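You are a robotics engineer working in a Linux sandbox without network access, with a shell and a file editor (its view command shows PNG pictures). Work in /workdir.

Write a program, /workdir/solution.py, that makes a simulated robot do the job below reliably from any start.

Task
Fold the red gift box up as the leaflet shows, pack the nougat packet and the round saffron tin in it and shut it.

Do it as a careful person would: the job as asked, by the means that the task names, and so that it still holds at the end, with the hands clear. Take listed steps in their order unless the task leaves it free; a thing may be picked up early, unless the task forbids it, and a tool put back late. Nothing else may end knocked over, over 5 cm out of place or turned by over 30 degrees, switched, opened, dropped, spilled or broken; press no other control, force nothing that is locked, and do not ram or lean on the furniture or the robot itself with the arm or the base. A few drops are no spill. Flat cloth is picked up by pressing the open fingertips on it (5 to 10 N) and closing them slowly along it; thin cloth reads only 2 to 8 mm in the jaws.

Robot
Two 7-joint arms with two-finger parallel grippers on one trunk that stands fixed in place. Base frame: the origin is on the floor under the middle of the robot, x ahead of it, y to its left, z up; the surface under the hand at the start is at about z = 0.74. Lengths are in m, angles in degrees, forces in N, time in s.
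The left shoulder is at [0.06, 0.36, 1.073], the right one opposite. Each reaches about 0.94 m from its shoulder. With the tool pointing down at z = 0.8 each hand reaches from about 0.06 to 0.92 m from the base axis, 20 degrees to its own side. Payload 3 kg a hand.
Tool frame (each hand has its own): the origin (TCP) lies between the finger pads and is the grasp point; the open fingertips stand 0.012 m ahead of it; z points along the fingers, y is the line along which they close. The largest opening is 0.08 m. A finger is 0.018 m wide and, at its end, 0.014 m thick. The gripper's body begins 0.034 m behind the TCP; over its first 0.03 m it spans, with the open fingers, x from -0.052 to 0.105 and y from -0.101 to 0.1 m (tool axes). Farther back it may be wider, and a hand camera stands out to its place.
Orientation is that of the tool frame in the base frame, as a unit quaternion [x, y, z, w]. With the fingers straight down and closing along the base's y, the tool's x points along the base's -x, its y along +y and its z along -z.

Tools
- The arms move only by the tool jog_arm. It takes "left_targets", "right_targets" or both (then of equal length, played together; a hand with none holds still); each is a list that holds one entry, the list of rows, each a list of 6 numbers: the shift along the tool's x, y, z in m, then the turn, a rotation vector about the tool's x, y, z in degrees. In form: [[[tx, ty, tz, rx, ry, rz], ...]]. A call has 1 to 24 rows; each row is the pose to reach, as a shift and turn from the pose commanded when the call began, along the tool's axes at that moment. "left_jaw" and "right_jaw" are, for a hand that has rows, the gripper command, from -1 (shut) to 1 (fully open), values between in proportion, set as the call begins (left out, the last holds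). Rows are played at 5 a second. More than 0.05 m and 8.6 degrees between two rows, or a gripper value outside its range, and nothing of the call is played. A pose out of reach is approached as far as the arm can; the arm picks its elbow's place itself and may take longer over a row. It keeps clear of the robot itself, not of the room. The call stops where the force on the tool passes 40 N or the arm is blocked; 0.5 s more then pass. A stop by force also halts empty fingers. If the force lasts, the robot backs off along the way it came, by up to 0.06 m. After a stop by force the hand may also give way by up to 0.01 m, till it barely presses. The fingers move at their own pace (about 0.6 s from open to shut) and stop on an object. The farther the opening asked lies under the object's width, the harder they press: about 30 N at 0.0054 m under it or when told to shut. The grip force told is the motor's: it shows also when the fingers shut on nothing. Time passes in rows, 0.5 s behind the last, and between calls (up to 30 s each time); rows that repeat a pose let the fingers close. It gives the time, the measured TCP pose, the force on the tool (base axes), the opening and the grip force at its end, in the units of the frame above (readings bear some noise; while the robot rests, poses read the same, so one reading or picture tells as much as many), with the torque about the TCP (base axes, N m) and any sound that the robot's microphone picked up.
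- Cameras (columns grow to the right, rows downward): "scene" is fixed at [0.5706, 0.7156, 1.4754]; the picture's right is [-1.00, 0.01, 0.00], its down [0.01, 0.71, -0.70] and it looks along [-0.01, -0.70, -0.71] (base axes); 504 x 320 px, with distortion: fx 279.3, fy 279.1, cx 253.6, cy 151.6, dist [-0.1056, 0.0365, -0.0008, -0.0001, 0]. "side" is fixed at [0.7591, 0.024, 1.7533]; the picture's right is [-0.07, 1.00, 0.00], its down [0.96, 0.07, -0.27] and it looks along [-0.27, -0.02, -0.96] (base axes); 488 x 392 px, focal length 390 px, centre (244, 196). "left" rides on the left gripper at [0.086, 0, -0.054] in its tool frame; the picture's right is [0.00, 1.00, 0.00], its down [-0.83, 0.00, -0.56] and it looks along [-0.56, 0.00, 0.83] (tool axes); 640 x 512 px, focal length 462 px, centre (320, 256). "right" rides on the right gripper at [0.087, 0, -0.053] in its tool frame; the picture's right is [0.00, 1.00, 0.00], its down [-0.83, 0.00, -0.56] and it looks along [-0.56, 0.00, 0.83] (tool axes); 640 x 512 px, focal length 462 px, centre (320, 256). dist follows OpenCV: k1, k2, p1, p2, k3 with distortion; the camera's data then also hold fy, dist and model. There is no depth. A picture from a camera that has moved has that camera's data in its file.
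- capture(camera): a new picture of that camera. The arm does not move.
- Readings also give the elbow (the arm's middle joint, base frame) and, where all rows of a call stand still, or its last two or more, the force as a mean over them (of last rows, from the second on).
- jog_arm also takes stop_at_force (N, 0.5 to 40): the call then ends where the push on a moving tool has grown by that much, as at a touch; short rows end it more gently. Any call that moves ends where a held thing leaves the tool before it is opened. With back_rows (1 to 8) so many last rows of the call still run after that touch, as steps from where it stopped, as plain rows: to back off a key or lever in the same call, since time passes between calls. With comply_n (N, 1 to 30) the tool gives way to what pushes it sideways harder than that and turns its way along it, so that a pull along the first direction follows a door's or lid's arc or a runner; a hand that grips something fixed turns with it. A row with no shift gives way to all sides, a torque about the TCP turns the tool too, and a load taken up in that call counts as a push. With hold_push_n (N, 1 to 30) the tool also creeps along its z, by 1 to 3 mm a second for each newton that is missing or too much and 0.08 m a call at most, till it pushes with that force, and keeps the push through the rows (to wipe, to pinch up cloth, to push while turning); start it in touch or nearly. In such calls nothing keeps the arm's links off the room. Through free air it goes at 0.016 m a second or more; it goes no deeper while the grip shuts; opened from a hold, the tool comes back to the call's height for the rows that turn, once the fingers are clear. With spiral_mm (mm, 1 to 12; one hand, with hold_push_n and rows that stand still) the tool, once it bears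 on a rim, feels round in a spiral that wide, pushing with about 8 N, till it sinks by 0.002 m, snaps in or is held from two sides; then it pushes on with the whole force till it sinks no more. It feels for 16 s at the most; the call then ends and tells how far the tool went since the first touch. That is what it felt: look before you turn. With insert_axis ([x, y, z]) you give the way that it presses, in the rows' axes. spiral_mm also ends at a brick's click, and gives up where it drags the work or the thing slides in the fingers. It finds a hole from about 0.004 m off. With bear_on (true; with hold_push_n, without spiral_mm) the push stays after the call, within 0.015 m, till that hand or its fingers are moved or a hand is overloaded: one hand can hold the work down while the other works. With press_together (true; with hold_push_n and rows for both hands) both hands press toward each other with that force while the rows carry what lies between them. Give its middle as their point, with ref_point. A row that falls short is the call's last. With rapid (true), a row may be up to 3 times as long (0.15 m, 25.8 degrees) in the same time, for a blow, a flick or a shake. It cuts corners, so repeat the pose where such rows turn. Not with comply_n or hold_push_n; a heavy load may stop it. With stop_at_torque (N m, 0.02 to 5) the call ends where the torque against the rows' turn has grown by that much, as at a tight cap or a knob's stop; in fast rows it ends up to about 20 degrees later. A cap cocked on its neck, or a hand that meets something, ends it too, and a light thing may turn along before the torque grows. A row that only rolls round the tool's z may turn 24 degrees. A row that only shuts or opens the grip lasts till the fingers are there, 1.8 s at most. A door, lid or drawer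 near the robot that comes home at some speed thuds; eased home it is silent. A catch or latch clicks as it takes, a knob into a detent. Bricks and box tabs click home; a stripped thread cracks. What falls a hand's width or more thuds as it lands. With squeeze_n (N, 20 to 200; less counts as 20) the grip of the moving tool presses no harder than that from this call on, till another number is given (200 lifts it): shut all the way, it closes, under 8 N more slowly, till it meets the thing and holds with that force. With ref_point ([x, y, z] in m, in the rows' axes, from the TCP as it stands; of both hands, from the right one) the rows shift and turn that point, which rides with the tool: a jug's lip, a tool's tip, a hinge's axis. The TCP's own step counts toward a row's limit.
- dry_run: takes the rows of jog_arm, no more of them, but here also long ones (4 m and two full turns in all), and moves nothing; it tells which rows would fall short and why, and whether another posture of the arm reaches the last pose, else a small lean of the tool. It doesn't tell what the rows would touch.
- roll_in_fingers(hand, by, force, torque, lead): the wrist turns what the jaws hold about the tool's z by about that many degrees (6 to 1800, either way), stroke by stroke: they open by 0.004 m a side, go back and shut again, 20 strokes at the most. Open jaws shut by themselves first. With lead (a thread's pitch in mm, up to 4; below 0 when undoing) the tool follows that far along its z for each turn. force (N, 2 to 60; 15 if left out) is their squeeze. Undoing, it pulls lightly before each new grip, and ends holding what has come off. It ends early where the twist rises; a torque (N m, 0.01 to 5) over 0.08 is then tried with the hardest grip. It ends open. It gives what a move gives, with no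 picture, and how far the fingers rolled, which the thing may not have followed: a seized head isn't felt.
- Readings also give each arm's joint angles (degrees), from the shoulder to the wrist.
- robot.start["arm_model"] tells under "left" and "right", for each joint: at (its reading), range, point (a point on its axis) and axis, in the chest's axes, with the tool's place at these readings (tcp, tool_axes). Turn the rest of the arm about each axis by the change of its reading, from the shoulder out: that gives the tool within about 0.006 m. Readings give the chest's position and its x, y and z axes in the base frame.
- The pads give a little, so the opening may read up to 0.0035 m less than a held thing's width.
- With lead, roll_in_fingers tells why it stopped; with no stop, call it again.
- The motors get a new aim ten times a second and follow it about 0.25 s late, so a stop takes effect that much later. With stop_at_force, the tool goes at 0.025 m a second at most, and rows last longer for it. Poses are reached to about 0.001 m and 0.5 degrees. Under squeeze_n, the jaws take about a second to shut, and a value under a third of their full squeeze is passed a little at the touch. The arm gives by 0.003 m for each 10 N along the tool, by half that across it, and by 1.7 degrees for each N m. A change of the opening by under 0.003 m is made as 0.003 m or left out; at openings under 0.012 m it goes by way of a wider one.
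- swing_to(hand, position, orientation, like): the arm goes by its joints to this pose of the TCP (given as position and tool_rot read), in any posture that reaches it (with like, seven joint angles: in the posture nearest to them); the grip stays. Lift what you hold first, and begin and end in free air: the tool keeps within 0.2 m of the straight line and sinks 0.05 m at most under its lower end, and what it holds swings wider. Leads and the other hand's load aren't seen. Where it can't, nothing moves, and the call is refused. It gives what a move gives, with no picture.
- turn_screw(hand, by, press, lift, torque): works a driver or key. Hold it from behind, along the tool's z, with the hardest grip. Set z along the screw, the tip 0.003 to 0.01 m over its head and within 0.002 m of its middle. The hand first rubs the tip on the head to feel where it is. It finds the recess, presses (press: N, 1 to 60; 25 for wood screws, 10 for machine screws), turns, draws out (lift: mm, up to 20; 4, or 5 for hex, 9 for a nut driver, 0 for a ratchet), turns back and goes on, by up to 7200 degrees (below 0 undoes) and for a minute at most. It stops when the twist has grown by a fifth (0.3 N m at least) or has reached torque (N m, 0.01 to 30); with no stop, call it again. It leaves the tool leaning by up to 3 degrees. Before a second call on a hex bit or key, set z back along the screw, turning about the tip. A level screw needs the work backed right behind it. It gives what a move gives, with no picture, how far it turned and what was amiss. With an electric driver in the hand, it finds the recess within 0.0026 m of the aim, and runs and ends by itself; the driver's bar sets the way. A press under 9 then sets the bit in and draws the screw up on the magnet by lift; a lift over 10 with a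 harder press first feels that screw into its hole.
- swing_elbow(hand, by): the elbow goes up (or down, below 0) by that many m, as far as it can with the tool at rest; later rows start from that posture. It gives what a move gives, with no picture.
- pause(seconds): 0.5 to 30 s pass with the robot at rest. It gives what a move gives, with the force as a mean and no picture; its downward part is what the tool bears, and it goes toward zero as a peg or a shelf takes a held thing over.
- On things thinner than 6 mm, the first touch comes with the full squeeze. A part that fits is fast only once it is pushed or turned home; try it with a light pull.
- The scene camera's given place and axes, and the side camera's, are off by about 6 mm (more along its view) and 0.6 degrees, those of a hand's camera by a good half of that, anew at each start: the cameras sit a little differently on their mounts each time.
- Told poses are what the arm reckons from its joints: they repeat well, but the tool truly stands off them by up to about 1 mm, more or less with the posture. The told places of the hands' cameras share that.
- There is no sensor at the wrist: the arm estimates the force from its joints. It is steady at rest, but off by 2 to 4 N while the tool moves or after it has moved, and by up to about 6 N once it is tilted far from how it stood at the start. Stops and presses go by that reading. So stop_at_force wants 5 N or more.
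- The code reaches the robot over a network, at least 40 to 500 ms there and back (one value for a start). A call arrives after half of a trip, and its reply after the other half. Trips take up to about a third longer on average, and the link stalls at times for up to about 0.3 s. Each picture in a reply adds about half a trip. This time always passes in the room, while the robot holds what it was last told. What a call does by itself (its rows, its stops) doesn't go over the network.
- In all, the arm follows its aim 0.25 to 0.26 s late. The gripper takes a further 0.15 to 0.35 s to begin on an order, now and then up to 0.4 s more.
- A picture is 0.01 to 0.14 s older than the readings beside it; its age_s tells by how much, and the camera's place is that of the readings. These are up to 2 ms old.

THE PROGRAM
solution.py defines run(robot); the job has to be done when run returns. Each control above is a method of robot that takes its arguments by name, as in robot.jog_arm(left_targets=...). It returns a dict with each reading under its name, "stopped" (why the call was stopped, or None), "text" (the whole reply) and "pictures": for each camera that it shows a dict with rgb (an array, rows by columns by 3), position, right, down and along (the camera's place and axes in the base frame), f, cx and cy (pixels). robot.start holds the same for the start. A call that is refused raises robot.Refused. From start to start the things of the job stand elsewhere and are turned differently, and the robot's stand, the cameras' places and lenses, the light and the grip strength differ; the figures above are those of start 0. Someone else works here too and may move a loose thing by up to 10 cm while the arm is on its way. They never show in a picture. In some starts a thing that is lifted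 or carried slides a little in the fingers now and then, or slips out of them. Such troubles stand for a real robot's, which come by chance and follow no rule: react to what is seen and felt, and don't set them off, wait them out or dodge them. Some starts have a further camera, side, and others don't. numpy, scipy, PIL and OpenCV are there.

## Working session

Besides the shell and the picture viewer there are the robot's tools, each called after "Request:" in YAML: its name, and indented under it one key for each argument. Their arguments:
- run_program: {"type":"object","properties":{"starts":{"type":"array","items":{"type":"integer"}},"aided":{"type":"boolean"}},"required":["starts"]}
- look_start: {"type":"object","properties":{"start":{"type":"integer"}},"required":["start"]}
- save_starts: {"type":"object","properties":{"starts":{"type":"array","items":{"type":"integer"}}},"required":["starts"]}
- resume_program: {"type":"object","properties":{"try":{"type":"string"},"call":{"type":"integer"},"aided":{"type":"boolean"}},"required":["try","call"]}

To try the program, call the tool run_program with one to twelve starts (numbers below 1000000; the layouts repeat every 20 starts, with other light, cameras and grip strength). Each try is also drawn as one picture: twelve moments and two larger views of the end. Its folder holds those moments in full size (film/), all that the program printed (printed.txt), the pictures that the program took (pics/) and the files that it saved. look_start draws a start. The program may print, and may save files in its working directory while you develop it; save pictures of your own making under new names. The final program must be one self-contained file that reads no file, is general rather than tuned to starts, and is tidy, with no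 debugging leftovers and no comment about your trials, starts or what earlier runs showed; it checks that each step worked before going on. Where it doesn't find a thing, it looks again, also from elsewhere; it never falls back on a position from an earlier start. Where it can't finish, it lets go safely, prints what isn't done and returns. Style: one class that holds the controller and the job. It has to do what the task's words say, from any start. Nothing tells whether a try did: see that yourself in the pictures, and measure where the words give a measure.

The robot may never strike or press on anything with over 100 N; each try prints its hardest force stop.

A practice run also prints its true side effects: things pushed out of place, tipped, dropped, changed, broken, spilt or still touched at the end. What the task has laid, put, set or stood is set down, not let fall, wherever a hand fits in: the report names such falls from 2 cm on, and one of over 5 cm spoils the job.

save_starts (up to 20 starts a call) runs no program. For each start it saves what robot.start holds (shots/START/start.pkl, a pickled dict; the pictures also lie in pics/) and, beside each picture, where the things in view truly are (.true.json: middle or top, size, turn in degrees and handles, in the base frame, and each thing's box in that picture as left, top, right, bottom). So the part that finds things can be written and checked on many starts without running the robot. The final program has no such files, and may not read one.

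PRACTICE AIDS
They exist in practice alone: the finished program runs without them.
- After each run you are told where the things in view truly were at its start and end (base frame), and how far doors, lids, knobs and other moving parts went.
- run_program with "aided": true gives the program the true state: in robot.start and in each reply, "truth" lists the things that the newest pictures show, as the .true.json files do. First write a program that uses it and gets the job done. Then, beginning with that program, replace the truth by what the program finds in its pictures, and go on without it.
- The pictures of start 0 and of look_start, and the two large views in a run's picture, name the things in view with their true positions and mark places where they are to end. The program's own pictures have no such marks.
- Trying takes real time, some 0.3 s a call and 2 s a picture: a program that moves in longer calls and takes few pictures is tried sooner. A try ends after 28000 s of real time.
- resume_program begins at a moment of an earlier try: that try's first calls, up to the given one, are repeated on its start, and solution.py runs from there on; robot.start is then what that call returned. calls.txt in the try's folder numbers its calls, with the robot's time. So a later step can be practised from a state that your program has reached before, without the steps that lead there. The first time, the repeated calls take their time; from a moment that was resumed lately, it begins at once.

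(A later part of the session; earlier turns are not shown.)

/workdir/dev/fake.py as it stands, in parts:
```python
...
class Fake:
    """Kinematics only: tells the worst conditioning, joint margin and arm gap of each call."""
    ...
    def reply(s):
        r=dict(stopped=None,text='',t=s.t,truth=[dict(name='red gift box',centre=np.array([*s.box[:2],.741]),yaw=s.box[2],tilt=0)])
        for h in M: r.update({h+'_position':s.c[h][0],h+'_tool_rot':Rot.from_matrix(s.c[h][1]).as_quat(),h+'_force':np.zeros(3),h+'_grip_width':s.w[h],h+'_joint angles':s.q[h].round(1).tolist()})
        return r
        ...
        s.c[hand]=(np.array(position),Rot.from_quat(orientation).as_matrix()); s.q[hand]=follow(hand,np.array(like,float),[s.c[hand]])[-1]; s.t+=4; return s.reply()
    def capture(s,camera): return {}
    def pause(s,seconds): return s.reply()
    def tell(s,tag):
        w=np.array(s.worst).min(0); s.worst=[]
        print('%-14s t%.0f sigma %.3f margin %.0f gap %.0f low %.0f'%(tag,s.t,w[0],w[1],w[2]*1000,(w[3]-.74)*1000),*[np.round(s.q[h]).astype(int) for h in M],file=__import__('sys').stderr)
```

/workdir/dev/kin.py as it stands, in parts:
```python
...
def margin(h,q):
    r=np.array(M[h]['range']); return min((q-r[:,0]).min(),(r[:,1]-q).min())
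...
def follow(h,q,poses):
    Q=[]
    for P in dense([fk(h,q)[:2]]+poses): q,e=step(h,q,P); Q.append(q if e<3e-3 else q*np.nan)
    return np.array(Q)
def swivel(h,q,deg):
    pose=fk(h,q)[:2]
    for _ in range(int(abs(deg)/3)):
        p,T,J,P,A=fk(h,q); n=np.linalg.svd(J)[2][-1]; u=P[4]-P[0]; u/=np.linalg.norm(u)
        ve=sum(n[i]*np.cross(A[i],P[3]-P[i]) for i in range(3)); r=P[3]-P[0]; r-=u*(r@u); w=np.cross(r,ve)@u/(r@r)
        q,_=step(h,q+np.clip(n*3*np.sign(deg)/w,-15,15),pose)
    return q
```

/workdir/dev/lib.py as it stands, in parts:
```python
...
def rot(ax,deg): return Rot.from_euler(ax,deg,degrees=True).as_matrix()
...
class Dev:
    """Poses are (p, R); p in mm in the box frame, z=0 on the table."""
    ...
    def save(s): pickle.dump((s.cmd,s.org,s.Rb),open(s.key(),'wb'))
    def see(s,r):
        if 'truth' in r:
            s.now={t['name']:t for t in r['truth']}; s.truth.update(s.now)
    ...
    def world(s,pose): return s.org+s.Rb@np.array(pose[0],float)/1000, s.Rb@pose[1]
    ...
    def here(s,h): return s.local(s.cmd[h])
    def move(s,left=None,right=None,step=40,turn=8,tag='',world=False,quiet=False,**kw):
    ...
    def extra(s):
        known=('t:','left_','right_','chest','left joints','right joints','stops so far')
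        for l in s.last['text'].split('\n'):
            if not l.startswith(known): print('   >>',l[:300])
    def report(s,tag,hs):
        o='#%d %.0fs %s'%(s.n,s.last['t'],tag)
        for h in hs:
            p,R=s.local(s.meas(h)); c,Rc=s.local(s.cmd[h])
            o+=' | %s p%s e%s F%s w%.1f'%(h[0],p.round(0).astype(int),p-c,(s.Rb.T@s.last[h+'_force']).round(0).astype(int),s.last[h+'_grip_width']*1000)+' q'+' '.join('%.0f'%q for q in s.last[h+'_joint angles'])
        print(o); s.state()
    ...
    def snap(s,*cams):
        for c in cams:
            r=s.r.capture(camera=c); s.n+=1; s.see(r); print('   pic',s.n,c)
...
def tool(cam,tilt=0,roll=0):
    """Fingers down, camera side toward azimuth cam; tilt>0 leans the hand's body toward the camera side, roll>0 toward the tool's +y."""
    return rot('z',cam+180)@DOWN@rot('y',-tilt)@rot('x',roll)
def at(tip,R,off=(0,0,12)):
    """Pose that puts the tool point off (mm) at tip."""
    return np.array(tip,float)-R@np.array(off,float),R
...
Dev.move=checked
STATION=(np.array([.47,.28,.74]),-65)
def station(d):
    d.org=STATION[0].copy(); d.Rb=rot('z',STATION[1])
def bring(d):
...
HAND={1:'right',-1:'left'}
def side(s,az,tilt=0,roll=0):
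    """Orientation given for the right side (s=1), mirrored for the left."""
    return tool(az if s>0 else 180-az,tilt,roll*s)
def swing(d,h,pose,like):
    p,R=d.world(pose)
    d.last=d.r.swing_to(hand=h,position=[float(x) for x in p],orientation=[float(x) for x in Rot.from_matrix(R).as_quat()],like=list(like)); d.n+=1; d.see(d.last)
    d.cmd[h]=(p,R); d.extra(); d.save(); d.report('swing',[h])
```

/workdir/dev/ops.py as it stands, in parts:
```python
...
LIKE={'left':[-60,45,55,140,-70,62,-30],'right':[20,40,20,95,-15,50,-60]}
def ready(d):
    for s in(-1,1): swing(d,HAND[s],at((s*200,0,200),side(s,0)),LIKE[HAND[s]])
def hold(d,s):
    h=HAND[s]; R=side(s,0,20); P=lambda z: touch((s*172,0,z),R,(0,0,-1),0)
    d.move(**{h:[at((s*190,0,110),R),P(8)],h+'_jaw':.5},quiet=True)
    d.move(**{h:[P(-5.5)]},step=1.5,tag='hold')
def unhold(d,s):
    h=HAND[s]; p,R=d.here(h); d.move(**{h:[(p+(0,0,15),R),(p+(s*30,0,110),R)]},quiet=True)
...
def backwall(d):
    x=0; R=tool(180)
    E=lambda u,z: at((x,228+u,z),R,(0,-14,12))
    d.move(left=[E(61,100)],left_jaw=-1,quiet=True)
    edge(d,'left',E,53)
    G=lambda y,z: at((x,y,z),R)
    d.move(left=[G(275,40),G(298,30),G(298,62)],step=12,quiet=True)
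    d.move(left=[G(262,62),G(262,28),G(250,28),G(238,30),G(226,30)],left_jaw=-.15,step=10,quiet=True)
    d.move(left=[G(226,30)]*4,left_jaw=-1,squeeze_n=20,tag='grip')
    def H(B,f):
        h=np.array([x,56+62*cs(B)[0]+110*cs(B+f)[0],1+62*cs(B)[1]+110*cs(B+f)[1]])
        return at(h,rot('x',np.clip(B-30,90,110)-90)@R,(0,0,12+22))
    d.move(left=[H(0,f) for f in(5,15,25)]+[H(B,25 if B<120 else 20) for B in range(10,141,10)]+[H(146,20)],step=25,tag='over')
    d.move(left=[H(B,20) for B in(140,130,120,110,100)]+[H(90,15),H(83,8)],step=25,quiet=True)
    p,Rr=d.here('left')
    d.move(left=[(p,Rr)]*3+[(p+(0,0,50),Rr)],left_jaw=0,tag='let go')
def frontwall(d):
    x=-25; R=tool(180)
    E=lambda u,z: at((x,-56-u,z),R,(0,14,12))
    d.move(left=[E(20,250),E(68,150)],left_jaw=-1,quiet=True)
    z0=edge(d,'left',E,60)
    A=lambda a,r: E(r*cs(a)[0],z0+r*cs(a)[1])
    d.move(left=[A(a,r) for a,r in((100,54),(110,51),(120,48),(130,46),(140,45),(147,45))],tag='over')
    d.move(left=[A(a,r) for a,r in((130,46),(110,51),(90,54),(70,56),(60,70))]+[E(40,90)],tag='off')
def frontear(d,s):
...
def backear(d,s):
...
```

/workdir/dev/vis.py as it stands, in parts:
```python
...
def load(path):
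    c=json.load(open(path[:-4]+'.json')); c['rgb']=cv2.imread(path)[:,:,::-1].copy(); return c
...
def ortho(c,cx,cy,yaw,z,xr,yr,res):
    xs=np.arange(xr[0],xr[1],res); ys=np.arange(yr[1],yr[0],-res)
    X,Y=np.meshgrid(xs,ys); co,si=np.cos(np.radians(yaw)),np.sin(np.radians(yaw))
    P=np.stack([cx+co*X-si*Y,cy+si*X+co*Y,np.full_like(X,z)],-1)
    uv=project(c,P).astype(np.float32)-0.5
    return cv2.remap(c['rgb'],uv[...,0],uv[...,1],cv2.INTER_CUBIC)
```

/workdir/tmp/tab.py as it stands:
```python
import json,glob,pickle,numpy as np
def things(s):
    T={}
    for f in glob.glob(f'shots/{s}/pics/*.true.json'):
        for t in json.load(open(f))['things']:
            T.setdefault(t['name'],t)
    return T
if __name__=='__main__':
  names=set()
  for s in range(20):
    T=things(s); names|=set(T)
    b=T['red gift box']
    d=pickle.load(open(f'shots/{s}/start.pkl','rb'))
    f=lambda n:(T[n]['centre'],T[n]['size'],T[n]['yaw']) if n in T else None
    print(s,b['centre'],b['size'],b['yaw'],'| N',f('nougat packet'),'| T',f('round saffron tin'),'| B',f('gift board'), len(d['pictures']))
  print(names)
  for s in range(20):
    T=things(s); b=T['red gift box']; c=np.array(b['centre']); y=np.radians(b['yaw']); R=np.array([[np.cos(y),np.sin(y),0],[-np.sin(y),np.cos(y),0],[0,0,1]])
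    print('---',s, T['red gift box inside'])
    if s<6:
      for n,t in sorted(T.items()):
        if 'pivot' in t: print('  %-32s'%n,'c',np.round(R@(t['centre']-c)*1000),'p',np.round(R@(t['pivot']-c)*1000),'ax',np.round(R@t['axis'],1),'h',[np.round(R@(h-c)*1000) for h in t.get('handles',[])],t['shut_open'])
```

```bash
cd /workdir; cat > tmp/dry.py <<'E'
import sys,io,contextlib; sys.path.insert(0,'.')
from dev.ops import *; from dev.fake import *
Dev.save=lambda s:None
for st in ((.50,.28,-65),(.52,.26,-65),(.50,.26,-55),(.52,.22,-65),(.52,.18,-75)):
  org=np.array([*st[:2],.74]); Rb=rot('z',st[2]); print(st,flush=True)
  for s,sw in((-1,-60),(1,10)):
    h=HAND[s]; P=at((s*200,0,200),side(s,0)); LIKE[h]=swivel(h,follow(h,np.array(M[h]['at']),[(org+Rb@P[0]/1000,Rb@P[1])])[-1],sw)
  print({h:v.round(0).tolist() for h,v in LIKE.items()},flush=True)
  try:
   with contextlib.redirect_stdout(io.StringIO()):
    f=Fake(st); d=Dev(f); ready(d); hold(d,1)
    for n,op in(('back',backwall),('front',frontwall),('LFe',lambda d:frontear(d,-1)),('LBe',lambda d:backear(d,-1)),('swap',lambda d:(unhold(d,1),hold(d,-1))),('RFe',lambda d:frontear(d,1)),('RBe',lambda d:backear(d,1))): op(d); f.tell(n)
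  except SystemExit: print('fail')
E
python3 tmp/dry.py 2>&1
```

```text
(0.5, 0.28, -65)
{'left': [59.0, -71.0, -75.0, 153.0, -68.0, 79.0, -33.0], 'right': [14.0, 38.0, 35.0, 89.0, -24.0, 61.0, -61.0]}
back           t43 sigma 0.098 margin 13 gap 95 low 135 [100 -62 -80 129 -62  80 -16] [ 11  61  35  89 -18  34 -71]
front          t57 sigma 0.114 margin 11 gap 111 low 158 [ 94 -59 -94 158 -81  60   4] [ 11  61  35  89 -18  34 -71]
LFe            t68 sigma 0.106 margin 6 gap 140 low 184 [ 77 -59 -94 159 -82  60 -12] [ 11  61  35  89 -18  34 -71]
LBe            t82 sigma 0.092 margin 7 gap 66 low 128 [  81  -80  -95  153 -101   73   61] [ 11  61  35  89 -18  34 -71]
swap           t90 sigma 0.104 margin 12 gap 145 low 121 [  63  -87 -116  149 -100   58  -36] [  3  49  41  96 -15  42 -72]
RFe            t100 sigma 0.096 margin 43 gap 161 low 184 [  63  -87 -116  149 -100   58  -36] [ 24  43  30  97 -27  47 -49]
RBe            t115 sigma 0.062 margin 31 gap 66 low 145 [  63  -87 -116  149 -100   58  -36] [48 45  3 89 -5 35  8]
(0.52, 0.26, -65)
{'left': [64.0, -68.0, -76.0, 151.0, -67.0, 77.0, -30.0], 'right': [12.0, 38.0, 34.0, 88.0, -23.0, 61.0, -63.0]}
back           t43 sigma 0.088 margin 14 gap 90 low 137 [106 -60 -83 124 -61  79 -16] [  9  61  35  88 -18  36 -74]
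front          t57 sigma 0.114 margin 16 gap 106 low 158 [101 -57 -96 154 -79  58   6] [  9  61  35  88 -18  36 -74]
LFe            t68 sigma 0.108 margin 10 gap 134 low 184 [ 84 -57 -95 156 -80  58  -9] [  9  61  35  88 -18  36 -74]
LBe            t82 sigma 0.089 margin 9 gap 66 low 127 [ 88 -77 -96 149 -99  70  64] [  9  61  35  88 -18  36 -74]
swap           t90 sigma 0.103 margin 13 gap 140 low 120 [  70  -86 -116  147  -99   55  -31] [  2  49  41  94 -14  43 -75]
RFe            t100 sigma 0.097 margin 44 gap 161 low 184 [  70  -86 -116  147  -99   55  -31] [ 22  43  29  98 -27  47 -51]
RBe            t115 sigma 0.066 margin 31 gap 66 low 146 [  70  -86 -116  147  -99   55  -31] [45 44  3 89 -4 34  5]
(0.5, 0.26, -55)
{'left': [57.0, -74.0, -71.0, 160.0, -67.0, 81.0, -17.0], 'right': [14.0, 42.0, 34.0, 82.0, -25.0, 64.0, -73.0]}
back           t43 sigma 0.090 margin 15 gap 74 low 142 [101 -64 -80 129 -63  81  -4] [ 11  65  36  80 -18  43 -83]
front          t57 sigma 0.116 margin 16 gap 91 low 158 [104 -59 -95 155 -80  60  20] [ 11  65  36  80 -18  43 -83]
LFe            t68 sigma 0.104 margin 6 gap 116 low 184 [ 82 -58 -93 161 -81  59   5] [ 11  65  36  80 -18  43 -83]
LBe            t82 sigma 0.085 margin -0 gap 66 low 124 [  84  -89  -94  155 -105   84   75] [ 11  65  36  80 -18  43 -83]
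swap           t90 sigma 0.093 margin 9 gap 124 low 117 [  59  -90 -120  156 -111   59  -20] [  5  53  40  85 -15  51 -84]
RFe            t100 sigma 0.100 margin 45 gap 161 low 184 [  59  -90 -120  156 -111   59  -20] [ 21  43  30  97 -28  48 -61]
RBe            t115 sigma 0.068 margin 27 gap 66 low 150 [  59  -90 -120  156 -111   59  -20] [42 45  7 89 -6 35 -4]
(0.52, 0.22, -65)
{'left': [69.0, -68.0, -75.0, 152.0, -66.0, 77.0, -24.0], 'right': [7.0, 34.0, 35.0, 95.0, -22.0, 58.0, -66.0]}
back           t43 sigma 0.088 margin 14 gap 84 low 138 [111 -60 -84 123 -61  78 -12] [  5  58  34  95 -16  33 -77]
front          t57 sigma 0.114 margin 19 gap 101 low 158 [110 -56 -97 152 -78  58  11] [  5  58  34  95 -16  33 -77]
LFe            t68 sigma 0.107 margin 11 gap 128 low 184 [ 92 -56 -96 155 -79  57  -3] [  5  58  34  95 -16  33 -77]
LBe            t82 sigma 0.087 margin 8 gap 66 low 125 [ 94 -77 -95 149 -99  72  70] [  5  58  34  95 -16  33 -77]
swap           t90 sigma 0.109 margin 13 gap 135 low 118 [  75  -86 -117  148 -102   54  -24] [ -3  46  41 100 -12  42 -78]
RFe            t100 sigma 0.106 margin 49 gap 161 low 184 [  75  -86 -117  148 -102   54  -24] [ 18  38  29 105 -26  43 -53]
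RBe            t115 sigma 0.088 margin 35 gap 66 low 148 [  75  -86 -117  148 -102   54  -24] [45 40  1 98 -1 31  1]
(0.52, 0.18, -75)
{'left': [78.0, -64.0, -78.0, 147.0, -66.0, 75.0, -30.0], 'right': [-1.0, 24.0, 38.0, 110.0, -19.0, 52.0, -59.0]}
back           t43 sigma 0.071 margin 9 gap 97 low 135 [119 -58 -86 120 -60  77 -18] [  0  51  34 110 -15  22 -69]
front          t57 sigma 0.112 margin 19 gap 113 low 158 [114 -55 -98 150 -77  57   3] [  0  51  34 110 -15  22 -69]
LFe            t68 sigma 0.107 margin 14 gap 143 low 184 [ 98 -55 -97 152 -77  57 -11] [  0  51  34 110 -15  22 -69]
LBe            t82 sigma 0.084 margin 13 gap 66 low 127 [102 -70 -97 145 -95  64  64] [  0  51  34 110 -15  22 -69]
swap           t90 sigma 0.112 margin 17 gap 146 low 119 [  86  -82 -116  143  -96   51  -31] [-11  37  43 116  -9  31 -72]
RFe            t100 sigma 0.099 margin 48 gap 161 low 184 [  86  -82 -116  143  -96   51  -31] [ 15  32  30 115 -25  39 -44]
RBe            t115 sigma 0.089 margin 41 gap 66 low 145 [  86  -82 -116  143  -96   51  -31] [ 51  34  -8 108   5  26   6]
```

```bash
cd /workdir; cat tmp/map.py | head -40; python3 -c "
import sys; sys.path.insert(0,'tmp')
from tab import *
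names=set()
for s in range(20):
    T=things(s); names|=set(T)
    b=T['red gift box']; o='%2d box %s %4.0f'%(s,b['centre'][:2],b['yaw'])
    for n in T:
        if 'leaf' in n or 'board' in n: o+=' | %s %s %s %s'%(n,T[n]['centre'],T[n]['size'],T[n]['yaw'])
    print(o)
print([n for n in names if 'red gift' not in n])
"
```

```text
import sys; sys.path.insert(0,'tmp'); sys.path.insert(0,'.')
from tab import *
from dev.geom import *
import cv2
im=np.full((900,1200,3),255,np.uint8)
def px(P): P=np.asarray(P); return np.int32(np.stack([(0.7-P[...,1])*1000,(1.05-P[...,0])*1000],-1))
for x in np.arange(.2,1.05,.1): cv2.line(im,tuple(px([x,.7])),tuple(px([x,-.5])),(225,225,225)); cv2.putText(im,'%.1f'%x,tuple(px([x,.7])),0,.5,(0,0,0))
for y in np.arange(-.5,.7,.1): cv2.line(im,tuple(px([.15,y])),tuple(px([1.05,y])),(225,225,225)); cv2.putText(im,'%.1f'%y,tuple(px([.17,y])),0,.5,(0,0,0))
for s in range(20):
    T=things(s); n=T['nougat packet']; t=T['round saffron tin']
    if 'gift board' in T: c=np.array(T['gift board']['centre'][:2]); yaw=T['gift board']['yaw']
    else: c=(np.array(n['centre'][:2])+t['centre'][:2])/2; yaw=n['yaw']+4
    P=np.array([(-.07,-.1),(.07,-.1),(.07,.1),(-.07,.1)])@R2(yaw).T+c
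    cv2.polylines(im,[px(P)],True,(0,120,0)); k=P[:,1].argmax(); cv2.putText(im,str(s),tuple(px(P[k])),0,.5,(0,90,0))
    b=T['red gift box']; cv2.polylines(im,[px(OUT/1000@R2(b['yaw']).T+b['centre'][:2])],True,(200,200,255))
    if 'gift box leaflet' in T:
        l=T['gift box leaflet']; P=np.array([(-.21,-.097),(.21,-.097),(.21,.097),(-.21,.097)])@R2(l['yaw']).T+l['centre'][:2]; cv2.polylines(im,[px(P)],True,(200,0,0))
cv2.polylines(im,[px(OUT/1000@R2(-67).T+(.46,.28))],True,(0,0,200),2)
cv2.imwrite('tmp/a.png',im)
 0 box [0.552, 0.146]   -9 | gift board [0.475, -0.262, 0.744] [0.14, 0.2, 0.009] 40.0
 1 box [0.554, 0.267] -104 | gift board [0.646, -0.065, 0.744] [0.14, 0.2, 0.009] 35.0
 2 box [0.48, 0.201]   26 | gift board [0.479, -0.049, 0.744] [0.14, 0.2, 0.009] -90.0
 3 box [0.462, 0.219]  -78 | gift board [0.436, -0.106, 0.746] [0.14, 0.2, 0.009] -47.0
 4 box [0.469, 0.129]  -33 | gift board [0.611, -0.343, 0.744] [0.14, 0.2, 0.009] -165.0
 5 box [0.458, 0.129] -120 | gift board [0.544, -0.309, 0.744] [0.14, 0.2, 0.009] 127.0 | gift box leaflet [0.881, 0.085, 0.873] [0.42, 0.193, 0.265] -101.0
 6 box [0.495, 0.1]  -81 | gift board [0.464, -0.3, 0.744] [0.14, 0.2, 0.009] -146.0 | gift box leaflet [0.913, 0.098, 0.873] [0.42, 0.193, 0.265] -77.0
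 7 box [0.511, 0.16]  -30 | gift board [0.618, -0.102, 0.744] [0.14, 0.2, 0.009] -116.0
 8 box [0.465, 0.233] -112 | gift board [0.505, -0.103, 0.744] [0.14, 0.2, 0.009] 66.0
 9 box [0.414, 0.266] -109 | gift board [0.435, -0.145, 0.744] [0.14, 0.2, 0.009] -110.0
10 box [0.566, 0.224]  -49 | gift board [0.585, -0.196, 0.744] [0.14, 0.2, 0.009] -150.0
11 box [0.454, 0.089]  -99 | gift box leaflet [0.886, 0.037, 0.873] [0.42, 0.193, 0.265] -77.0 | gift board [0.39, -0.24, 0.744] [0.14, 0.2, 0.009] 19.0
12 box [0.533, 0.158]  -37 | gift board [0.522, -0.174, 0.744] [0.14, 0.2, 0.009] 68.0
13 box [0.472, 0.203]   -7 | gift board [0.532, -0.152, 0.744] [0.14, 0.2, 0.009] 122.0
14 box [0.456, 0.185]  -59 | gift board [0.507, -0.211, 0.744] [0.14, 0.2, 0.009] -55.0
15 box [0.44, 0.193]  -81 | gift board [0.388, -0.14, 0.744] [0.14, 0.2, 0.009] -28.0
16 box [0.565, 0.16] -143 | gift board [0.557, -0.242, 0.744] [0.14, 0.2, 0.009] 18.0
17 box [0.436, 0.295] -136
18 box [0.486, 0.177]  -86 | gift board [0.497, -0.242, 0.744] [0.14, 0.2, 0.009] -151.0
19 box [0.524, 0.275]   10 | gift board [0.475, -0.109, 0.744] [0.14, 0.2, 0.009] 56.0
['round saffron tin', 'gift box leaflet', 'gift board', 'nougat packet']
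```

```bash
cd /workdir; python3 tmp/map.py; python3 - <<'E'
import cv2,numpy as np,sys
sys.path.insert(0,'.')
from dev.vis import *; from dev.geom import *
import glob,os
ims=[]
for s in range(20):
    f=f'shots/{s}/pics/000_scene.png'
    if os.path.exists(f'shots/{s}/pics/000_side.png'): f=f'shots/{s}/pics/000_side.png'
    c=load(f); o=ortho(c,0,0,-90,.74,(-.6,.45),(.2,1.05),.003)[:,:,::-1].copy()
    P=OUT/1000@R2(-65).T+(.50,.27)
    cv2.polylines(o,[np.int32(np.stack([(.6-P[:,1])/.003,(1.05-P[:,0])/.003],-1))],True,(0,255,255),1)
    cv2.putText(o,str(s),(5,20),0,.7,(0,255,255),2); ims.append(o[:283,:350])
g=np.vstack([np.hstack(ims[i:i+5]) for i in range(0,20,5)]); cv2.imwrite('tmp/b.png',g)
E
```

```text
(no output)
```

View /workdir/tmp/b.png

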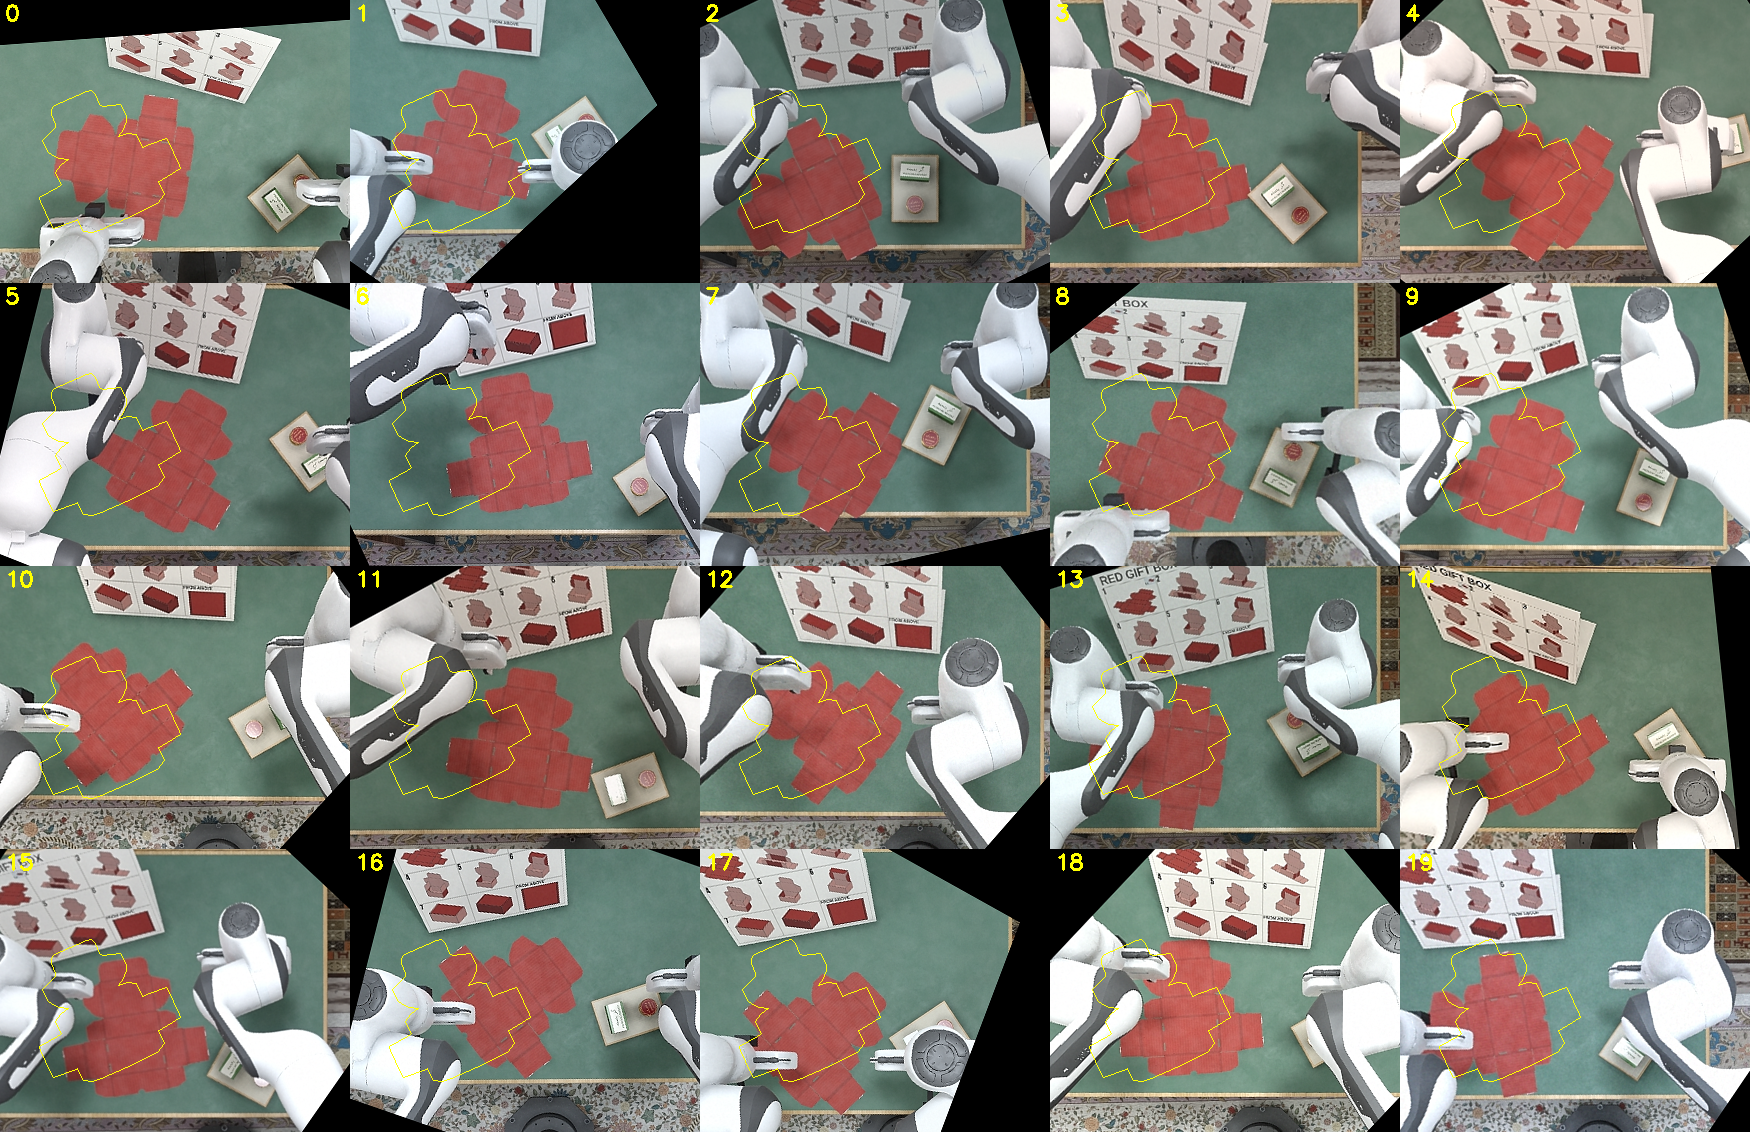

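```bash
cd /workdir; python3 - <<'E'
import re
s=open('dev/lib.py').read()
s=s.replace("STATION=(np.array([.47,.28,.74]),-65)","STATION=(np.array([.46,.24,.74]),-35); SECOND=(np.array([.52,.28,.74]),-75)")
open('dev/lib.py','w').write(s)
s=open('dev/ops.py').read()
s=s.replace("def hold(d,s):\n    h=HAND[s]; R=side(s,0,20)","def hold(d,s,lean=14):\n    h=HAND[s]; R=side(s,0,lean)")
s=s.replace("    x=0; R=tool(180)\n","    x=-15; R=tool(180)\n")
s+='''
def shift(d,to=None):
    """Left hand takes the front wall and slides the box to the second station."""
    to=to or SECOND; R=tool(180); G=lambda y,z: at((-30,y,z),R)
    d.move(left=[G(-64,90),G(-62,40)],left_jaw=0,quiet=True)
    d.move(left=[G(-62,40),G(-57,40)],step=3,quiet=True)
    d.move(left=[G(-57,40)]*4,left_jaw=-1,squeeze_n=20,tag='grip')
    unhold(d,1)
    o0=d.org.copy(); yaw=np.degrees(np.arctan2(d.Rb[1,0],d.Rb[0,0])); P=[]; Q=[]; pr=d.here('right')
    for t in np.linspace(0,1,9)[1:]:
        d.org=o0+(to[0]-o0)*t; d.Rb=rot('z',yaw+(to[1]-yaw)*t); P.append(d.world(G(-57,40.5))); Q.append(d.world(pr))
    d.move(left=P,right=Q,world=True,step=10,turn=4,tag='shifted')
    hold(d,1)
    d.move(left=[G(-57,40)]*3+[G(-60,100)],left_jaw=0,tag='let go')
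'''
open('dev/ops.py','w').write(s)
E
cat > tmp/dry.py <<'E'
import sys,io,contextlib; sys.path.insert(0,'.')
from dev.ops import *; from dev.fake import *
Dev.save=lambda s:None
st=(.46,.24,-35)
for sws,B in (((-60,10),(.52,.28,-75)),((-50,10),(.54,.26,-75)),((-60,10),(.52,.28,-65)),((-60,10),(.52,.29,-85))):
  org=np.array([*st[:2],.74]); Rb=rot('z',st[2]); print(sws,B,flush=True)
  for s,sw in zip((-1,1),sws):
    h=HAND[s]; P=at((-15,150,200),side(s,0)) if s<0 else at((200,0,200),side(s,0)); LIKE[h]=swivel(h,follow(h,np.array(M[h]['at']),[(org+Rb@P[0]/1000,Rb@P[1])])[-1],sw)
  print({h:v.round(0).tolist() for h,v in LIKE.items()},flush=True)
  try:
   with contextlib.redirect_stdout(io.StringIO()):
    f=Fake(st); d=Dev(f); swing(d,'left',at((-15,150,200),side(-1,0)),LIKE['left']); swing(d,'right',at((200,0,200),side(1,0)),LIKE['right']); hold(d,1)
    for n,op in(('back',backwall),('front',frontwall),('shift',lambda d:shift(d,(np.array([*B[:2],.74]),B[2]))),('LFe',lambda d:frontear(d,-1)),('LBe',lambda d:backear(d,-1)),('swap',lambda d:(unhold(d,1),hold(d,-1))),('RFe',lambda d:frontear(d,1)),('RBe',lambda d:backear(d,1))): op(d); f.tell(n)
  except SystemExit: print('fail')
E
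python3 tmp/dry.py 2>&1
```

```text
(-60, 10) (0.52, 0.28, -75)
{'left': [89.0, -53.0, -85.0, 136.0, -59.0, 67.0, 5.0], 'right': [18.0, 48.0, 35.0, 72.0, -27.0, 68.0, -92.0]}
back           t42 sigma 0.074 margin 20 gap 40 low 151 [ 86 -52 -72 143 -53  70  13] [ 18  69  34  69 -23  55 -97]
front          t56 sigma 0.071 margin 16 gap 46 low 158 [119 -26 -99 157 -56  32  36] [ 18  69  34  69 -23  55 -97]
shift          t72 sigma 0.070 margin 17 gap 51 low 140 [100 -31 -99 152 -57  37 -26] [ 17  56  28  94 -18  31 -57]
LFe            t82 sigma 0.059 margin 10 gap 145 low 184 [ 85 -30 -99 156 -60  35 -35] [ 17  56  28  94 -18  31 -57]
LBe            t97 sigma 0.011 margin 3 gap 57 low 135 [ 121  -14 -130  152  -44   10   27] [ 17  56  28  94 -18  31 -57]
swap           t104 sigma 0.039 margin 21 gap 132 low 137 [  99  -47 -130  142  -66   24  -49] [  9  42  34 101 -14  38 -60]
RFe            t114 sigma 0.092 margin 43 gap 149 low 184 [  99  -47 -130  142  -66   24  -49] [ 28  42  26  97 -23  47 -41]
RBe            t129 sigma 0.053 margin 29 gap 57 low 141 [  99  -47 -130  142  -66   24  -49] [54 45 -5 88  1 35 15]
(-50, 10) (0.54, 0.26, -75)
{'left': [87.0, -41.0, -86.0, 137.0, -50.0, 58.0, -1.0], 'right': [18.0, 48.0, 35.0, 72.0, -27.0, 68.0, -92.0]}
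back           t42 sigma 0.032 margin 18 gap 40 low 151 [ 81 -43 -70 144 -45  63   7] [ 18  69  34  69 -23  55 -97]
front          t56 sigma 0.021 margin -6 gap 46 low 158 [ 126   -7 -100  160  -22   20   12] [ 18  69  34  69 -23  55 -97]
shift          t72 sigma 0.021 margin 11 gap 51 low 141 [ 119  -16 -113  150  -33   27  -40] [ 15  56  28  93 -18  32 -60]
LFe            t82 sigma 0.028 margin 10 gap 139 low 184 [ 113   -9 -116  156  -23   21  -57] [ 15  56  28  93 -18  32 -60]
LBe            t97 sigma 0.028 margin -52 gap 28 low 155 [ 205  -10 -199  150   21    8  -19] [ 15  56  28  93 -18  32 -60]
swap           t104 sigma 0.037 margin -34 gap 118 low 151 [ 172  -26 -178  141   52   16 -132] [  7  42  34 100 -14  39 -62]
RFe            t114 sigma 0.094 margin 43 gap 43 low 184 [ 172  -26 -178  141   52   16 -132] [ 26  42  26  97 -23  46 -43]
RBe            t129 sigma 0.056 margin 30 gap 13 low 142 [ 172  -26 -178  141   52   16 -132] [51 45 -4 89  1 35 12]
(-60, 10) (0.52, 0.28, -65)
{'left': [89.0, -53.0, -85.0, 136.0, -59.0, 67.0, 5.0], 'right': [18.0, 48.0, 35.0, 72.0, -27.0, 68.0, -92.0]}
back           t42 sigma 0.074 margin 20 gap 40 low 151 [ 86 -52 -72 143 -53  70  13] [ 18  69  34  69 -23  55 -97]
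front          t56 sigma 0.071 margin 16 gap 46 low 158 [119 -26 -99 157 -56  32  36] [ 18  69  34  69 -23  55 -97]
shift          t72 sigma 0.070 margin 17 gap 51 low 143 [ 102  -30 -100  152  -56   36  -15] [ 17  61  30  83 -19  39 -69]
LFe            t82 sigma 0.050 margin 7 gap 122 low 184 [ 84 -27 -96 159 -58  32 -24] [ 17  61  30  83 -19  39 -69]
LBe            t97 sigma 0.011 margin 8 gap 57 low 128 [ 100  -23 -111  151  -69   21   56] [ 17  61  30  83 -19  39 -69]
swap           t104 sigma 0.056 margin 19 gap 128 low 132 [  88  -54 -124  146  -85   29  -28] [ 10  48  35  90 -16  46 -70]
RFe            t114 sigma 0.091 margin 42 gap 149 low 184 [  88  -54 -124  146  -85   29  -28] [ 26  44  27  93 -25  48 -52]
RBe            t129 sigma 0.048 margin 28 gap 57 low 146 [  88  -54 -124  146  -85   29  -28] [47 47  2 84 -3 37  6]
(-60, 10) (0.52, 0.29, -85)
{'left': [89.0, -53.0, -85.0, 136.0, -59.0, 67.0, 5.0], 'right': [18.0, 48.0, 35.0, 72.0, -27.0, 68.0, -92.0]}
back           t42 sigma 0.074 margin 20 gap 40 low 151 [ 86 -52 -72 143 -53  70  13] [ 18  69  34  69 -23  55 -97]
front          t56 sigma 0.071 margin 16 gap 46 low 158 [119 -26 -99 157 -56  32  36] [ 18  69  34  69 -23  55 -97]
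shift          t72 sigma 0.070 margin 17 gap 51 low 136 [ 96 -32 -99 152 -58  38 -38] [ 21  52  25 100 -17  24 -44]
LFe            t82 sigma 0.069 margin 13 gap 149 low 184 [  86  -33 -101  152  -61   37  -47] [ 21  52  25 100 -17  24 -44]
LBe            t97 sigma 0.030 margin -0 gap 57 low 141 [ 118  -17 -128  149  -40   12   11] [ 21  52  25 100 -17  24 -44]
swap           t104 sigma 0.051 margin 25 gap 132 low 142 [ 100  -51 -128  136  -60   30  -65] [ 12  37  32 109 -13  31 -48]
RFe            t114 sigma 0.089 margin 42 gap 130 low 184 [ 100  -51 -128  136  -60   30  -65] [ 32  42  24  97 -22  46 -30]
RBe            t129 sigma 0.047 margin 27 gap 57 low 135 [ 100  -51 -128  136  -60   30  -65] [ 60  45 -11  89   4  36  25]
```

```bash
cd /workdir; python3 - <<'E'
s=open('dev/fake.py').read()
s=s.replace("    def capture(","""    def swing_elbow(s,hand,by):
        z=lambda q: fk(hand,q)[3][3][2]; q=s.q[hand]; z1=z(q)+by; sg=1 if (z(swivel(hand,q,3))-z(q))*by>0 else -1
        for _ in range(60):
            q2=swivel(hand,q,3*sg)
            if abs(z(q2)-z1)>=abs(z(q)-z1) or margin(hand,q2)<2: break
            q=q2
        s.q[hand]=q; s.t+=2; return s.reply()
    def capture(""")
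s=s.replace("h+'_joint angles':","h+'_elbow':fk(h,s.q[h])[3][3],h+'_joint angles':")
s=s.replace("*[np.round(s.q[h]).astype(int) for h in M],","*[np.round(s.q[h]).astype(int) for h in M],*[fk(h,s.q[h])[3][3].round(2).tolist() for h in M],")
open('dev/fake.py','w').write(s)
s=open('dev/lib.py').read()
s+='''def elbow(d,h,z):
    by=z-d.last[h+'_elbow'][2]
    if abs(by)>.015: d.last=d.r.swing_elbow(hand=h,by=float(by)); d.n+=1; d.see(d.last); d.extra(); d.save(); d.report('elbow %.3f'%d.last[h+'_elbow'][2],[h])
'''
open('dev/lib.py','w').write(s)
E
cat > tmp/dry.py <<'E'
import sys,io,contextlib,copy; sys.path.insert(0,'.')
from dev.ops import *; from dev.fake import *
Dev.save=lambda s:None
st=(.46,.24,-35); B=(.52,.28,-75)
with contextlib.redirect_stdout(io.StringIO()):
    f=Fake(st); d=Dev(f); swing(d,'left',at((-15,150,200),side(-1,0)),[89,-53,-85,136,-59,67,5]); swing(d,'right',at((200,0,200),side(1,0)),[18,48,35,72,-27,68,-92]); hold(d,1)
    for n,op in(('back',backwall),('front',frontwall),('shift',lambda d:shift(d,(np.array([*B[:2],.74]),B[2]))),('LFe',lambda d:frontear(d,-1)),('LBe',lambda d:backear(d,-1))):
        for z in (1.22,1.12,1.17):
            e=copy.deepcopy(d); elbow(e,'left',z); op(e); e.r.tell(n+' %.2f'%z)
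        d=e
E
python3 tmp/dry.py 2>&1
```

```text
back 1.22      t44 sigma 0.074 margin 21 gap 40 low 151 [ 90 -63 -73 141 -61  79  18] [ 18  69  34  69 -23  55 -97] [0.14, 0.63, 1.24] [0.35, -0.22, 1.12]
back 1.12      t44 sigma 0.074 margin 5 gap 40 low 151 [ 97 -83 -72 140 -72  96  24] [ 18  69  34  69 -23  55 -97] [0.18, 0.66, 1.14] [0.35, -0.22, 1.12]
back 1.17      t44 sigma 0.074 margin 15 gap 40 low 151 [ 93 -72 -73 141 -66  86  21] [ 18  69  34  69 -23  55 -97] [0.15, 0.65, 1.2] [0.35, -0.22, 1.12]
front 1.22     t60 sigma 0.110 margin 19 gap 46 low 158 [114 -53 -96 154 -77  54  47] [ 18  69  34  69 -23  55 -97] [0.24, 0.56, 1.26] [0.35, -0.22, 1.12]
front 1.12     t60 sigma 0.137 margin 14 gap 46 low 158 [112 -80 -95 154 -90  79  50] [ 18  69  34  69 -23  55 -97] [0.25, 0.62, 1.12] [0.35, -0.22, 1.12]
front 1.17     t60 sigma 0.130 margin 20 gap 46 low 158 [113 -69 -95 154 -85  69  49] [ 18  69  34  69 -23  55 -97] [0.25, 0.6, 1.18] [0.35, -0.22, 1.12]
shift 1.22     t78 sigma 0.073 margin 20 gap 51 low 140 [ 95 -59 -95 149 -77  61 -15] [ 17  56  27  94 -18  31 -57] [0.17, 0.63, 1.23] [0.34, -0.23, 1.19]
shift 1.12     t78 sigma 0.073 margin 17 gap 51 low 140 [ 94 -77 -94 149 -86  77 -13] [ 17  56  27  94 -18  31 -57] [0.16, 0.66, 1.14] [0.34, -0.23, 1.19]
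shift 1.17     t76 sigma 0.073 margin 20 gap 51 low 140 [ 94 -67 -95 149 -81  68 -14] [ 17  56  27  94 -18  31 -57] [0.16, 0.65, 1.19] [0.34, -0.23, 1.19]
LFe 1.22       t88 sigma 0.114 margin 12 gap 145 low 184 [ 81 -61 -96 153 -81  62 -25] [ 17  56  27  94 -18  31 -57] [0.09, 0.65, 1.22] [0.34, -0.23, 1.19]
LFe 1.12       t88 sigma 0.126 margin 12 gap 145 low 184 [ 79 -82 -95 153 -90  81 -23] [ 17  56  27  94 -18  31 -57] [0.08, 0.68, 1.11] [0.34, -0.23, 1.19]
LFe 1.17       t88 sigma 0.126 margin 12 gap 145 low 184 [ 80 -70 -95 153 -85  70 -24] [ 17  56  27  94 -18  31 -57] [0.09, 0.67, 1.17] [0.34, -0.23, 1.19]
LBe 1.22       t105 sigma 0.096 margin 16 gap 57 low 131 [ 86 -73 -97 147 -96  64  50] [ 17  56  27  94 -18  31 -57] [0.12, 0.67, 1.16] [0.34, -0.23, 1.19]
LBe 1.12       t105 sigma 0.122 margin -3 gap 57 low 132 [  83  -95  -95  148 -105   84   46] [ 17  56  27  94 -18  31 -57] [0.11, 0.68, 1.04] [0.34, -0.23, 1.19]
LBe 1.17       t103 sigma 0.110 margin 8 gap 57 low 131 [  85  -84  -96  147 -101   74   48] [ 17  56  27  94 -18  31 -57] [0.11, 0.68, 1.1] [0.34, -0.23, 1.19]
```

```bash
cd /workdir; python3 - <<'E'
s=open('dev/ops.py').read()
a=s.index('LIKE='); b=s.index('def hold')
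s=s[:a]+'''def ready(d):
    swing(d,'left',at((-15,150,200),side(-1,0)),[93,-63,-85,136,-65,76,8]); swing(d,'right',at((200,0,200),side(1,0)),[28,45,20,72,-15,66,-88])
'''+s[b:]
open('dev/ops.py','w').write(s)
E
cat > solution.py <<'E'
import sys; sys.path.insert(0,'/workdir')
from dev.ops import *
def run(robot):
    d=Dev(robot); bring(d); ready(d); hold(d,1); backwall(d); elbow(d,'left',1.21); frontwall(d); d.snap('scene'); elbow(d,'left',1.21); shift(d); d.snap('scene','side')
    elbow(d,'left',1.21); frontear(d,-1); elbow(d,'left',1.21); backear(d,-1); d.snap('scene','side')
E
```

```text
(no output)
```

Request:
run_program:
  starts: [13]
  aided: true

```text
start 13: the program ran to its end; ended at 144 s after 58 calls; force stops 1, the hardest at 40 N; side effects: gift box is still touched; picture: runs/026_start13/film.png
truly, at the start (base frame, m): red gift box middle [0.472, 0.203, 0.741], turned -7.0 degrees; nougat packet middle [0.494, -0.176, 0.759], turned 118.0 degrees; red gift box inside top [0.473, 0.207, 0.742], turned -7.0 degrees; round saffron tin middle [0.576, -0.125, 0.758], turned 130.0 degrees; gift board middle [0.532, -0.152, 0.744], turned 122.0 degrees; red gift box back wall middle [0.483, 0.29, 0.741], turned to -0.0 degrees (shut 90.0, open 0.0); red gift box lid middle [0.494, 0.375, 0.741], turned to 0.0 degrees (shut 90.0, open 0.0); red gift box right back ear middle [0.59, 0.274, 0.741], turned to 0.0 degrees (shut 90.0, open 0.0); red gift box left back ear middle [0.376, 0.302, 0.741], turned to 0.0 degrees (shut 90.0, open 0.0); red gift box right lid wing middle [0.595, 0.363, 0.741], turned to 0.0 degrees (shut 90.0, open 0.0); red gift box right outer wall middle [0.588, 0.188, 0.741], turned to -0.0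 degrees (shut 90.0, open 0.0); red gift box left lid wing middle [0.395, 0.389, 0.741], turned to 0.0 degrees (shut 90.0, open 0.0); red gift box right front ear middle [0.568, 0.105, 0.741], turned to -0.0 degrees (shut 90.0, open 0.0); red gift box left outer wall middle [0.356, 0.218, 0.741], turned to -0.0 degrees (shut 90.0, open 0.0); red gift box right wall top middle [0.621, 0.184, 0.741], turned to 0.0 degrees (shut 90.0, open 0.0); red gift box tuck flap middle [0.505, 0.457, 0.741], turned to -0.0 degrees (shut 90.0, open 0.0)
truly, at the end (base frame, m): red gift box middle [0.659, 0.182, 0.744], turned 13.0 degrees; nougat packet middle [0.494, -0.176, 0.759], turned 118.0 degrees; red gift box inside top [0.658, 0.186, 0.745], turned 13.0 degrees; round saffron tin middle [0.576, -0.125, 0.758], turned 130.0 degrees; red gift box left front ear middle [0.573, 0.074, 0.741], turned to 2.0 degrees (shut 90.0, open 0.0); red gift box left outer wall middle [0.545, 0.155, 0.741], turned to 2.1 degrees (shut 90.0, open 0.0); red gift box left wall top middle [0.512, 0.148, 0.741], turned to 0.2 degrees (shut 90.0, open 0.0); red gift box left lid wing middle [0.536, 0.3, 0.821], turned to 56.2 degrees (shut 90.0, open 0.0); red gift box left inner wall middle [0.48, 0.14, 0.741], turned to 0.1 degrees (shut 90.0, open 0.0); red gift box tuck flap middle [0.605, 0.395, 0.857], turned to -2.8 degrees (shut 90.0, open 0.0); red gift box front wall middle [0.678, 0.097, 0.744], turned to 0.0 degrees (shut 90.0, open 0.0); red gift box left back ear middle [0.54, 0.231, 0.767], turned to 34.7 degrees (shut 90.0, open 0.0); red gift box lid middle [0.622, 0.331, 0.808], turned to 7.8 degrees (shut 90.0, open 0.0); red gift box back wall middle [0.639, 0.262, 0.759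], turned to 29.5 degrees (shut 90.0, open 0.0); red gift box right front ear middle [0.783, 0.123, 0.748], turned to 0.3 degrees (shut 90.0, open 0.0); red gift box right lid wing middle [0.72, 0.355, 0.812], turned to -0.6 degrees (shut 90.0, open 0.0)
truly, parts that move: red gift box back wall turns from 90 (shut) to 0 (open) degrees: -0 at the start, -0 to 142.8 on the way, 29.5 at the end; red gift box lid turns from 90 (shut) to 0 (open) degrees: 0 at the start, 0 to 23.5 on the way, 7.8 at the end; red gift box right back ear turns from 90 (shut) to 0 (open) degrees: 0 at the start, -3.6 to 3 on the way, 1.1 at the end; red gift box left back ear turns from 90 (shut) to 0 (open) degrees: 0 at the start, -1.6 to 35 on the way, 34.7 at the end; red gift box right lid wing turns from 90 (shut) to 0 (open) degrees: 0 at the start, -0.7 to 0.3 on the way, -0.6 at the end; red gift box right outer wall turns from 90 (shut) to 0 (open) degrees: -0 at the start, -2.6 to 15.8 on the way, 15.8 at the end; red gift box left lid wing turns from 90 (shut) to 0 (open) degrees: 0 at the start, -1.4 to 100.8 on the way, 56.2 at the end; red gift box right front ear turns from 90 (shut) to 0 (open) degrees: -0 at the start, -0.2 to 4.2 on the way, 0.3 at the end
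id=7 LBe=-1 RBe=-1 Lo=1 Lt=-1 
#42 109s let go | l p[-30 -60 112] e[-0.1 -0.3 -0.2] F[1 1 0] w40.0 q95 -62 -95 149 -79 64 -15
      box [ 14. -45.   1.] yaw+32 tilt0 B=59 lid=7 LBe=-1 RBe=-1 Lo=1 Lt=-1 
   pic 43 scene
   pic 44 side
#46 118s swept | l p[-66 -56  35] e[-0.1  0.   0.3] F[ 1  0 -2] w49.9 q124 -29 -133 150 -66 23 -24
      box [ 14. -45.   1.] yaw+32 tilt0 B=45 LBe=-2 RBe=-1 Lo=1 Lt=-1 Li=-1 Lw=-1 
#47 120s pinch | l p[-47 -50  35] e[-0.2 -0.1  0.1] F[-1  1 -2] w20.0 q127 -30 -132 148 -65 25 -22
      box [ 14. -45.   1.] yaw+32 tilt0 B=45 lid=6 LBe=-2 RBe=-1 Lo=1 Lt=-1 Lw=-1 
#48 124s off | l p[-109  -60  102] e[-0.5 -0.4 -0.2] F[ 1  1 -1] w49.9 q90 -14 -100 158 -38 24 -49
      box [ 14. -45.   1.] yaw+32 tilt0 B=45 lid=6 LBe=-2 RBe=-1 Lo=1 Lt=-1 Li=-1 Lw=-1 
#49 126s elbow 1.216 | l p[-109  -60  102] e[-0.6 -0.2 -0.1] F[ 1  0 -1] w49.9 q81 -62 -96 153 -81 62 -25
      box [ 14. -45.   1.] yaw+32 tilt0 B=45 lid=6 LBe=-2 RBe=-1 Lo=1 Lt=-1 Li=-1 Lw=-1 
#50 129s behind ear | l p[-132   44   39] e[-1.2  0.2  0.6] F[-2  0  1] w49.9 q81 -83 -112 134 -77 49 -51
      box [ 15. -45.   8.] yaw+32 tilt4 B=25 lid=20 tuck=-2 RFe=4 LBe=-1 RBe=3 Ro=4 Lw=41 
#51 131s e90 | l p[-103    7   38] e[-43.4  -7.5  -1.2] F[ 2  0 -2] w49.9 q84 -75 -112 144 -103 48 14
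      box [ 69. -23.   1.] yaw+47 tilt0 B=35 lid=9 tuck=-2 LBe=35 RBe=1 Lw=65 
   STOP stopped in row 9 (right hand): the force on the tool passed its limit at 40 N (the readings are from after the stop); the commanded pose is now the measured one
#52 134s e150 | l p[-28  29  40] e[-1.9  0.8  1.8] F[-8 -3  3] w49.6 q102 -79 -106 137 -106 68 78
      box [132. 101.   8.] yaw+82 tilt5 B=32 lid=12 tuck=-3 LFe=4 LBe=35 Lo=5 Lw=98 Rw=-1 
#53 136s e160 | l p[-25  35  39] e[-1.9  0.7  1.6] F[-7 -4  3] w49.6 q103 -80 -106 136 -106 68 78
      box [135. 107.   9.] yaw+81 tilt5 B=31 lid=12 tuck=-3 LFe=5 LBe=35 Lo=5 Lw=99 Rw=-1 
#54 137s e170 | l p[-23  42  39] e[-1.6  0.9  1.3] F[-7 -3  2] w49.6 q104 -80 -106 135 -106 68 78
      box [138. 113.  10.] yaw+81 tilt6 B=31 lid=12 tuck=-3 LFe=6 LBe=35 Lo=6 Lw=99 Rw=-1 
#55 138s e180 | l p[-22  47  39] e[-1.3 -0.   1.1] F[-6 -3  2] w49.6 q105 -80 -106 134 -106 68 77
      box [141. 116.  11.] yaw+79 tilt7 B=30 lid=13 tuck=-3 LFe=6 LBe=35 Lo=7 Lw=101 Rw=-1 
#56 143s off | l p[-82   9 112] e[-0.6  0.8  0.2] F[-2  2 -2] w49.9 q86 -73 -97 147 -96 64 50
      box [131. 109.   4.] yaw+88 tilt2 B=30 lid=8 tuck=-3 LFe=2 LBe=35 Lo=2 Lw=56 Rw=-1 
   pic 57 scene
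   pic 58 side
```

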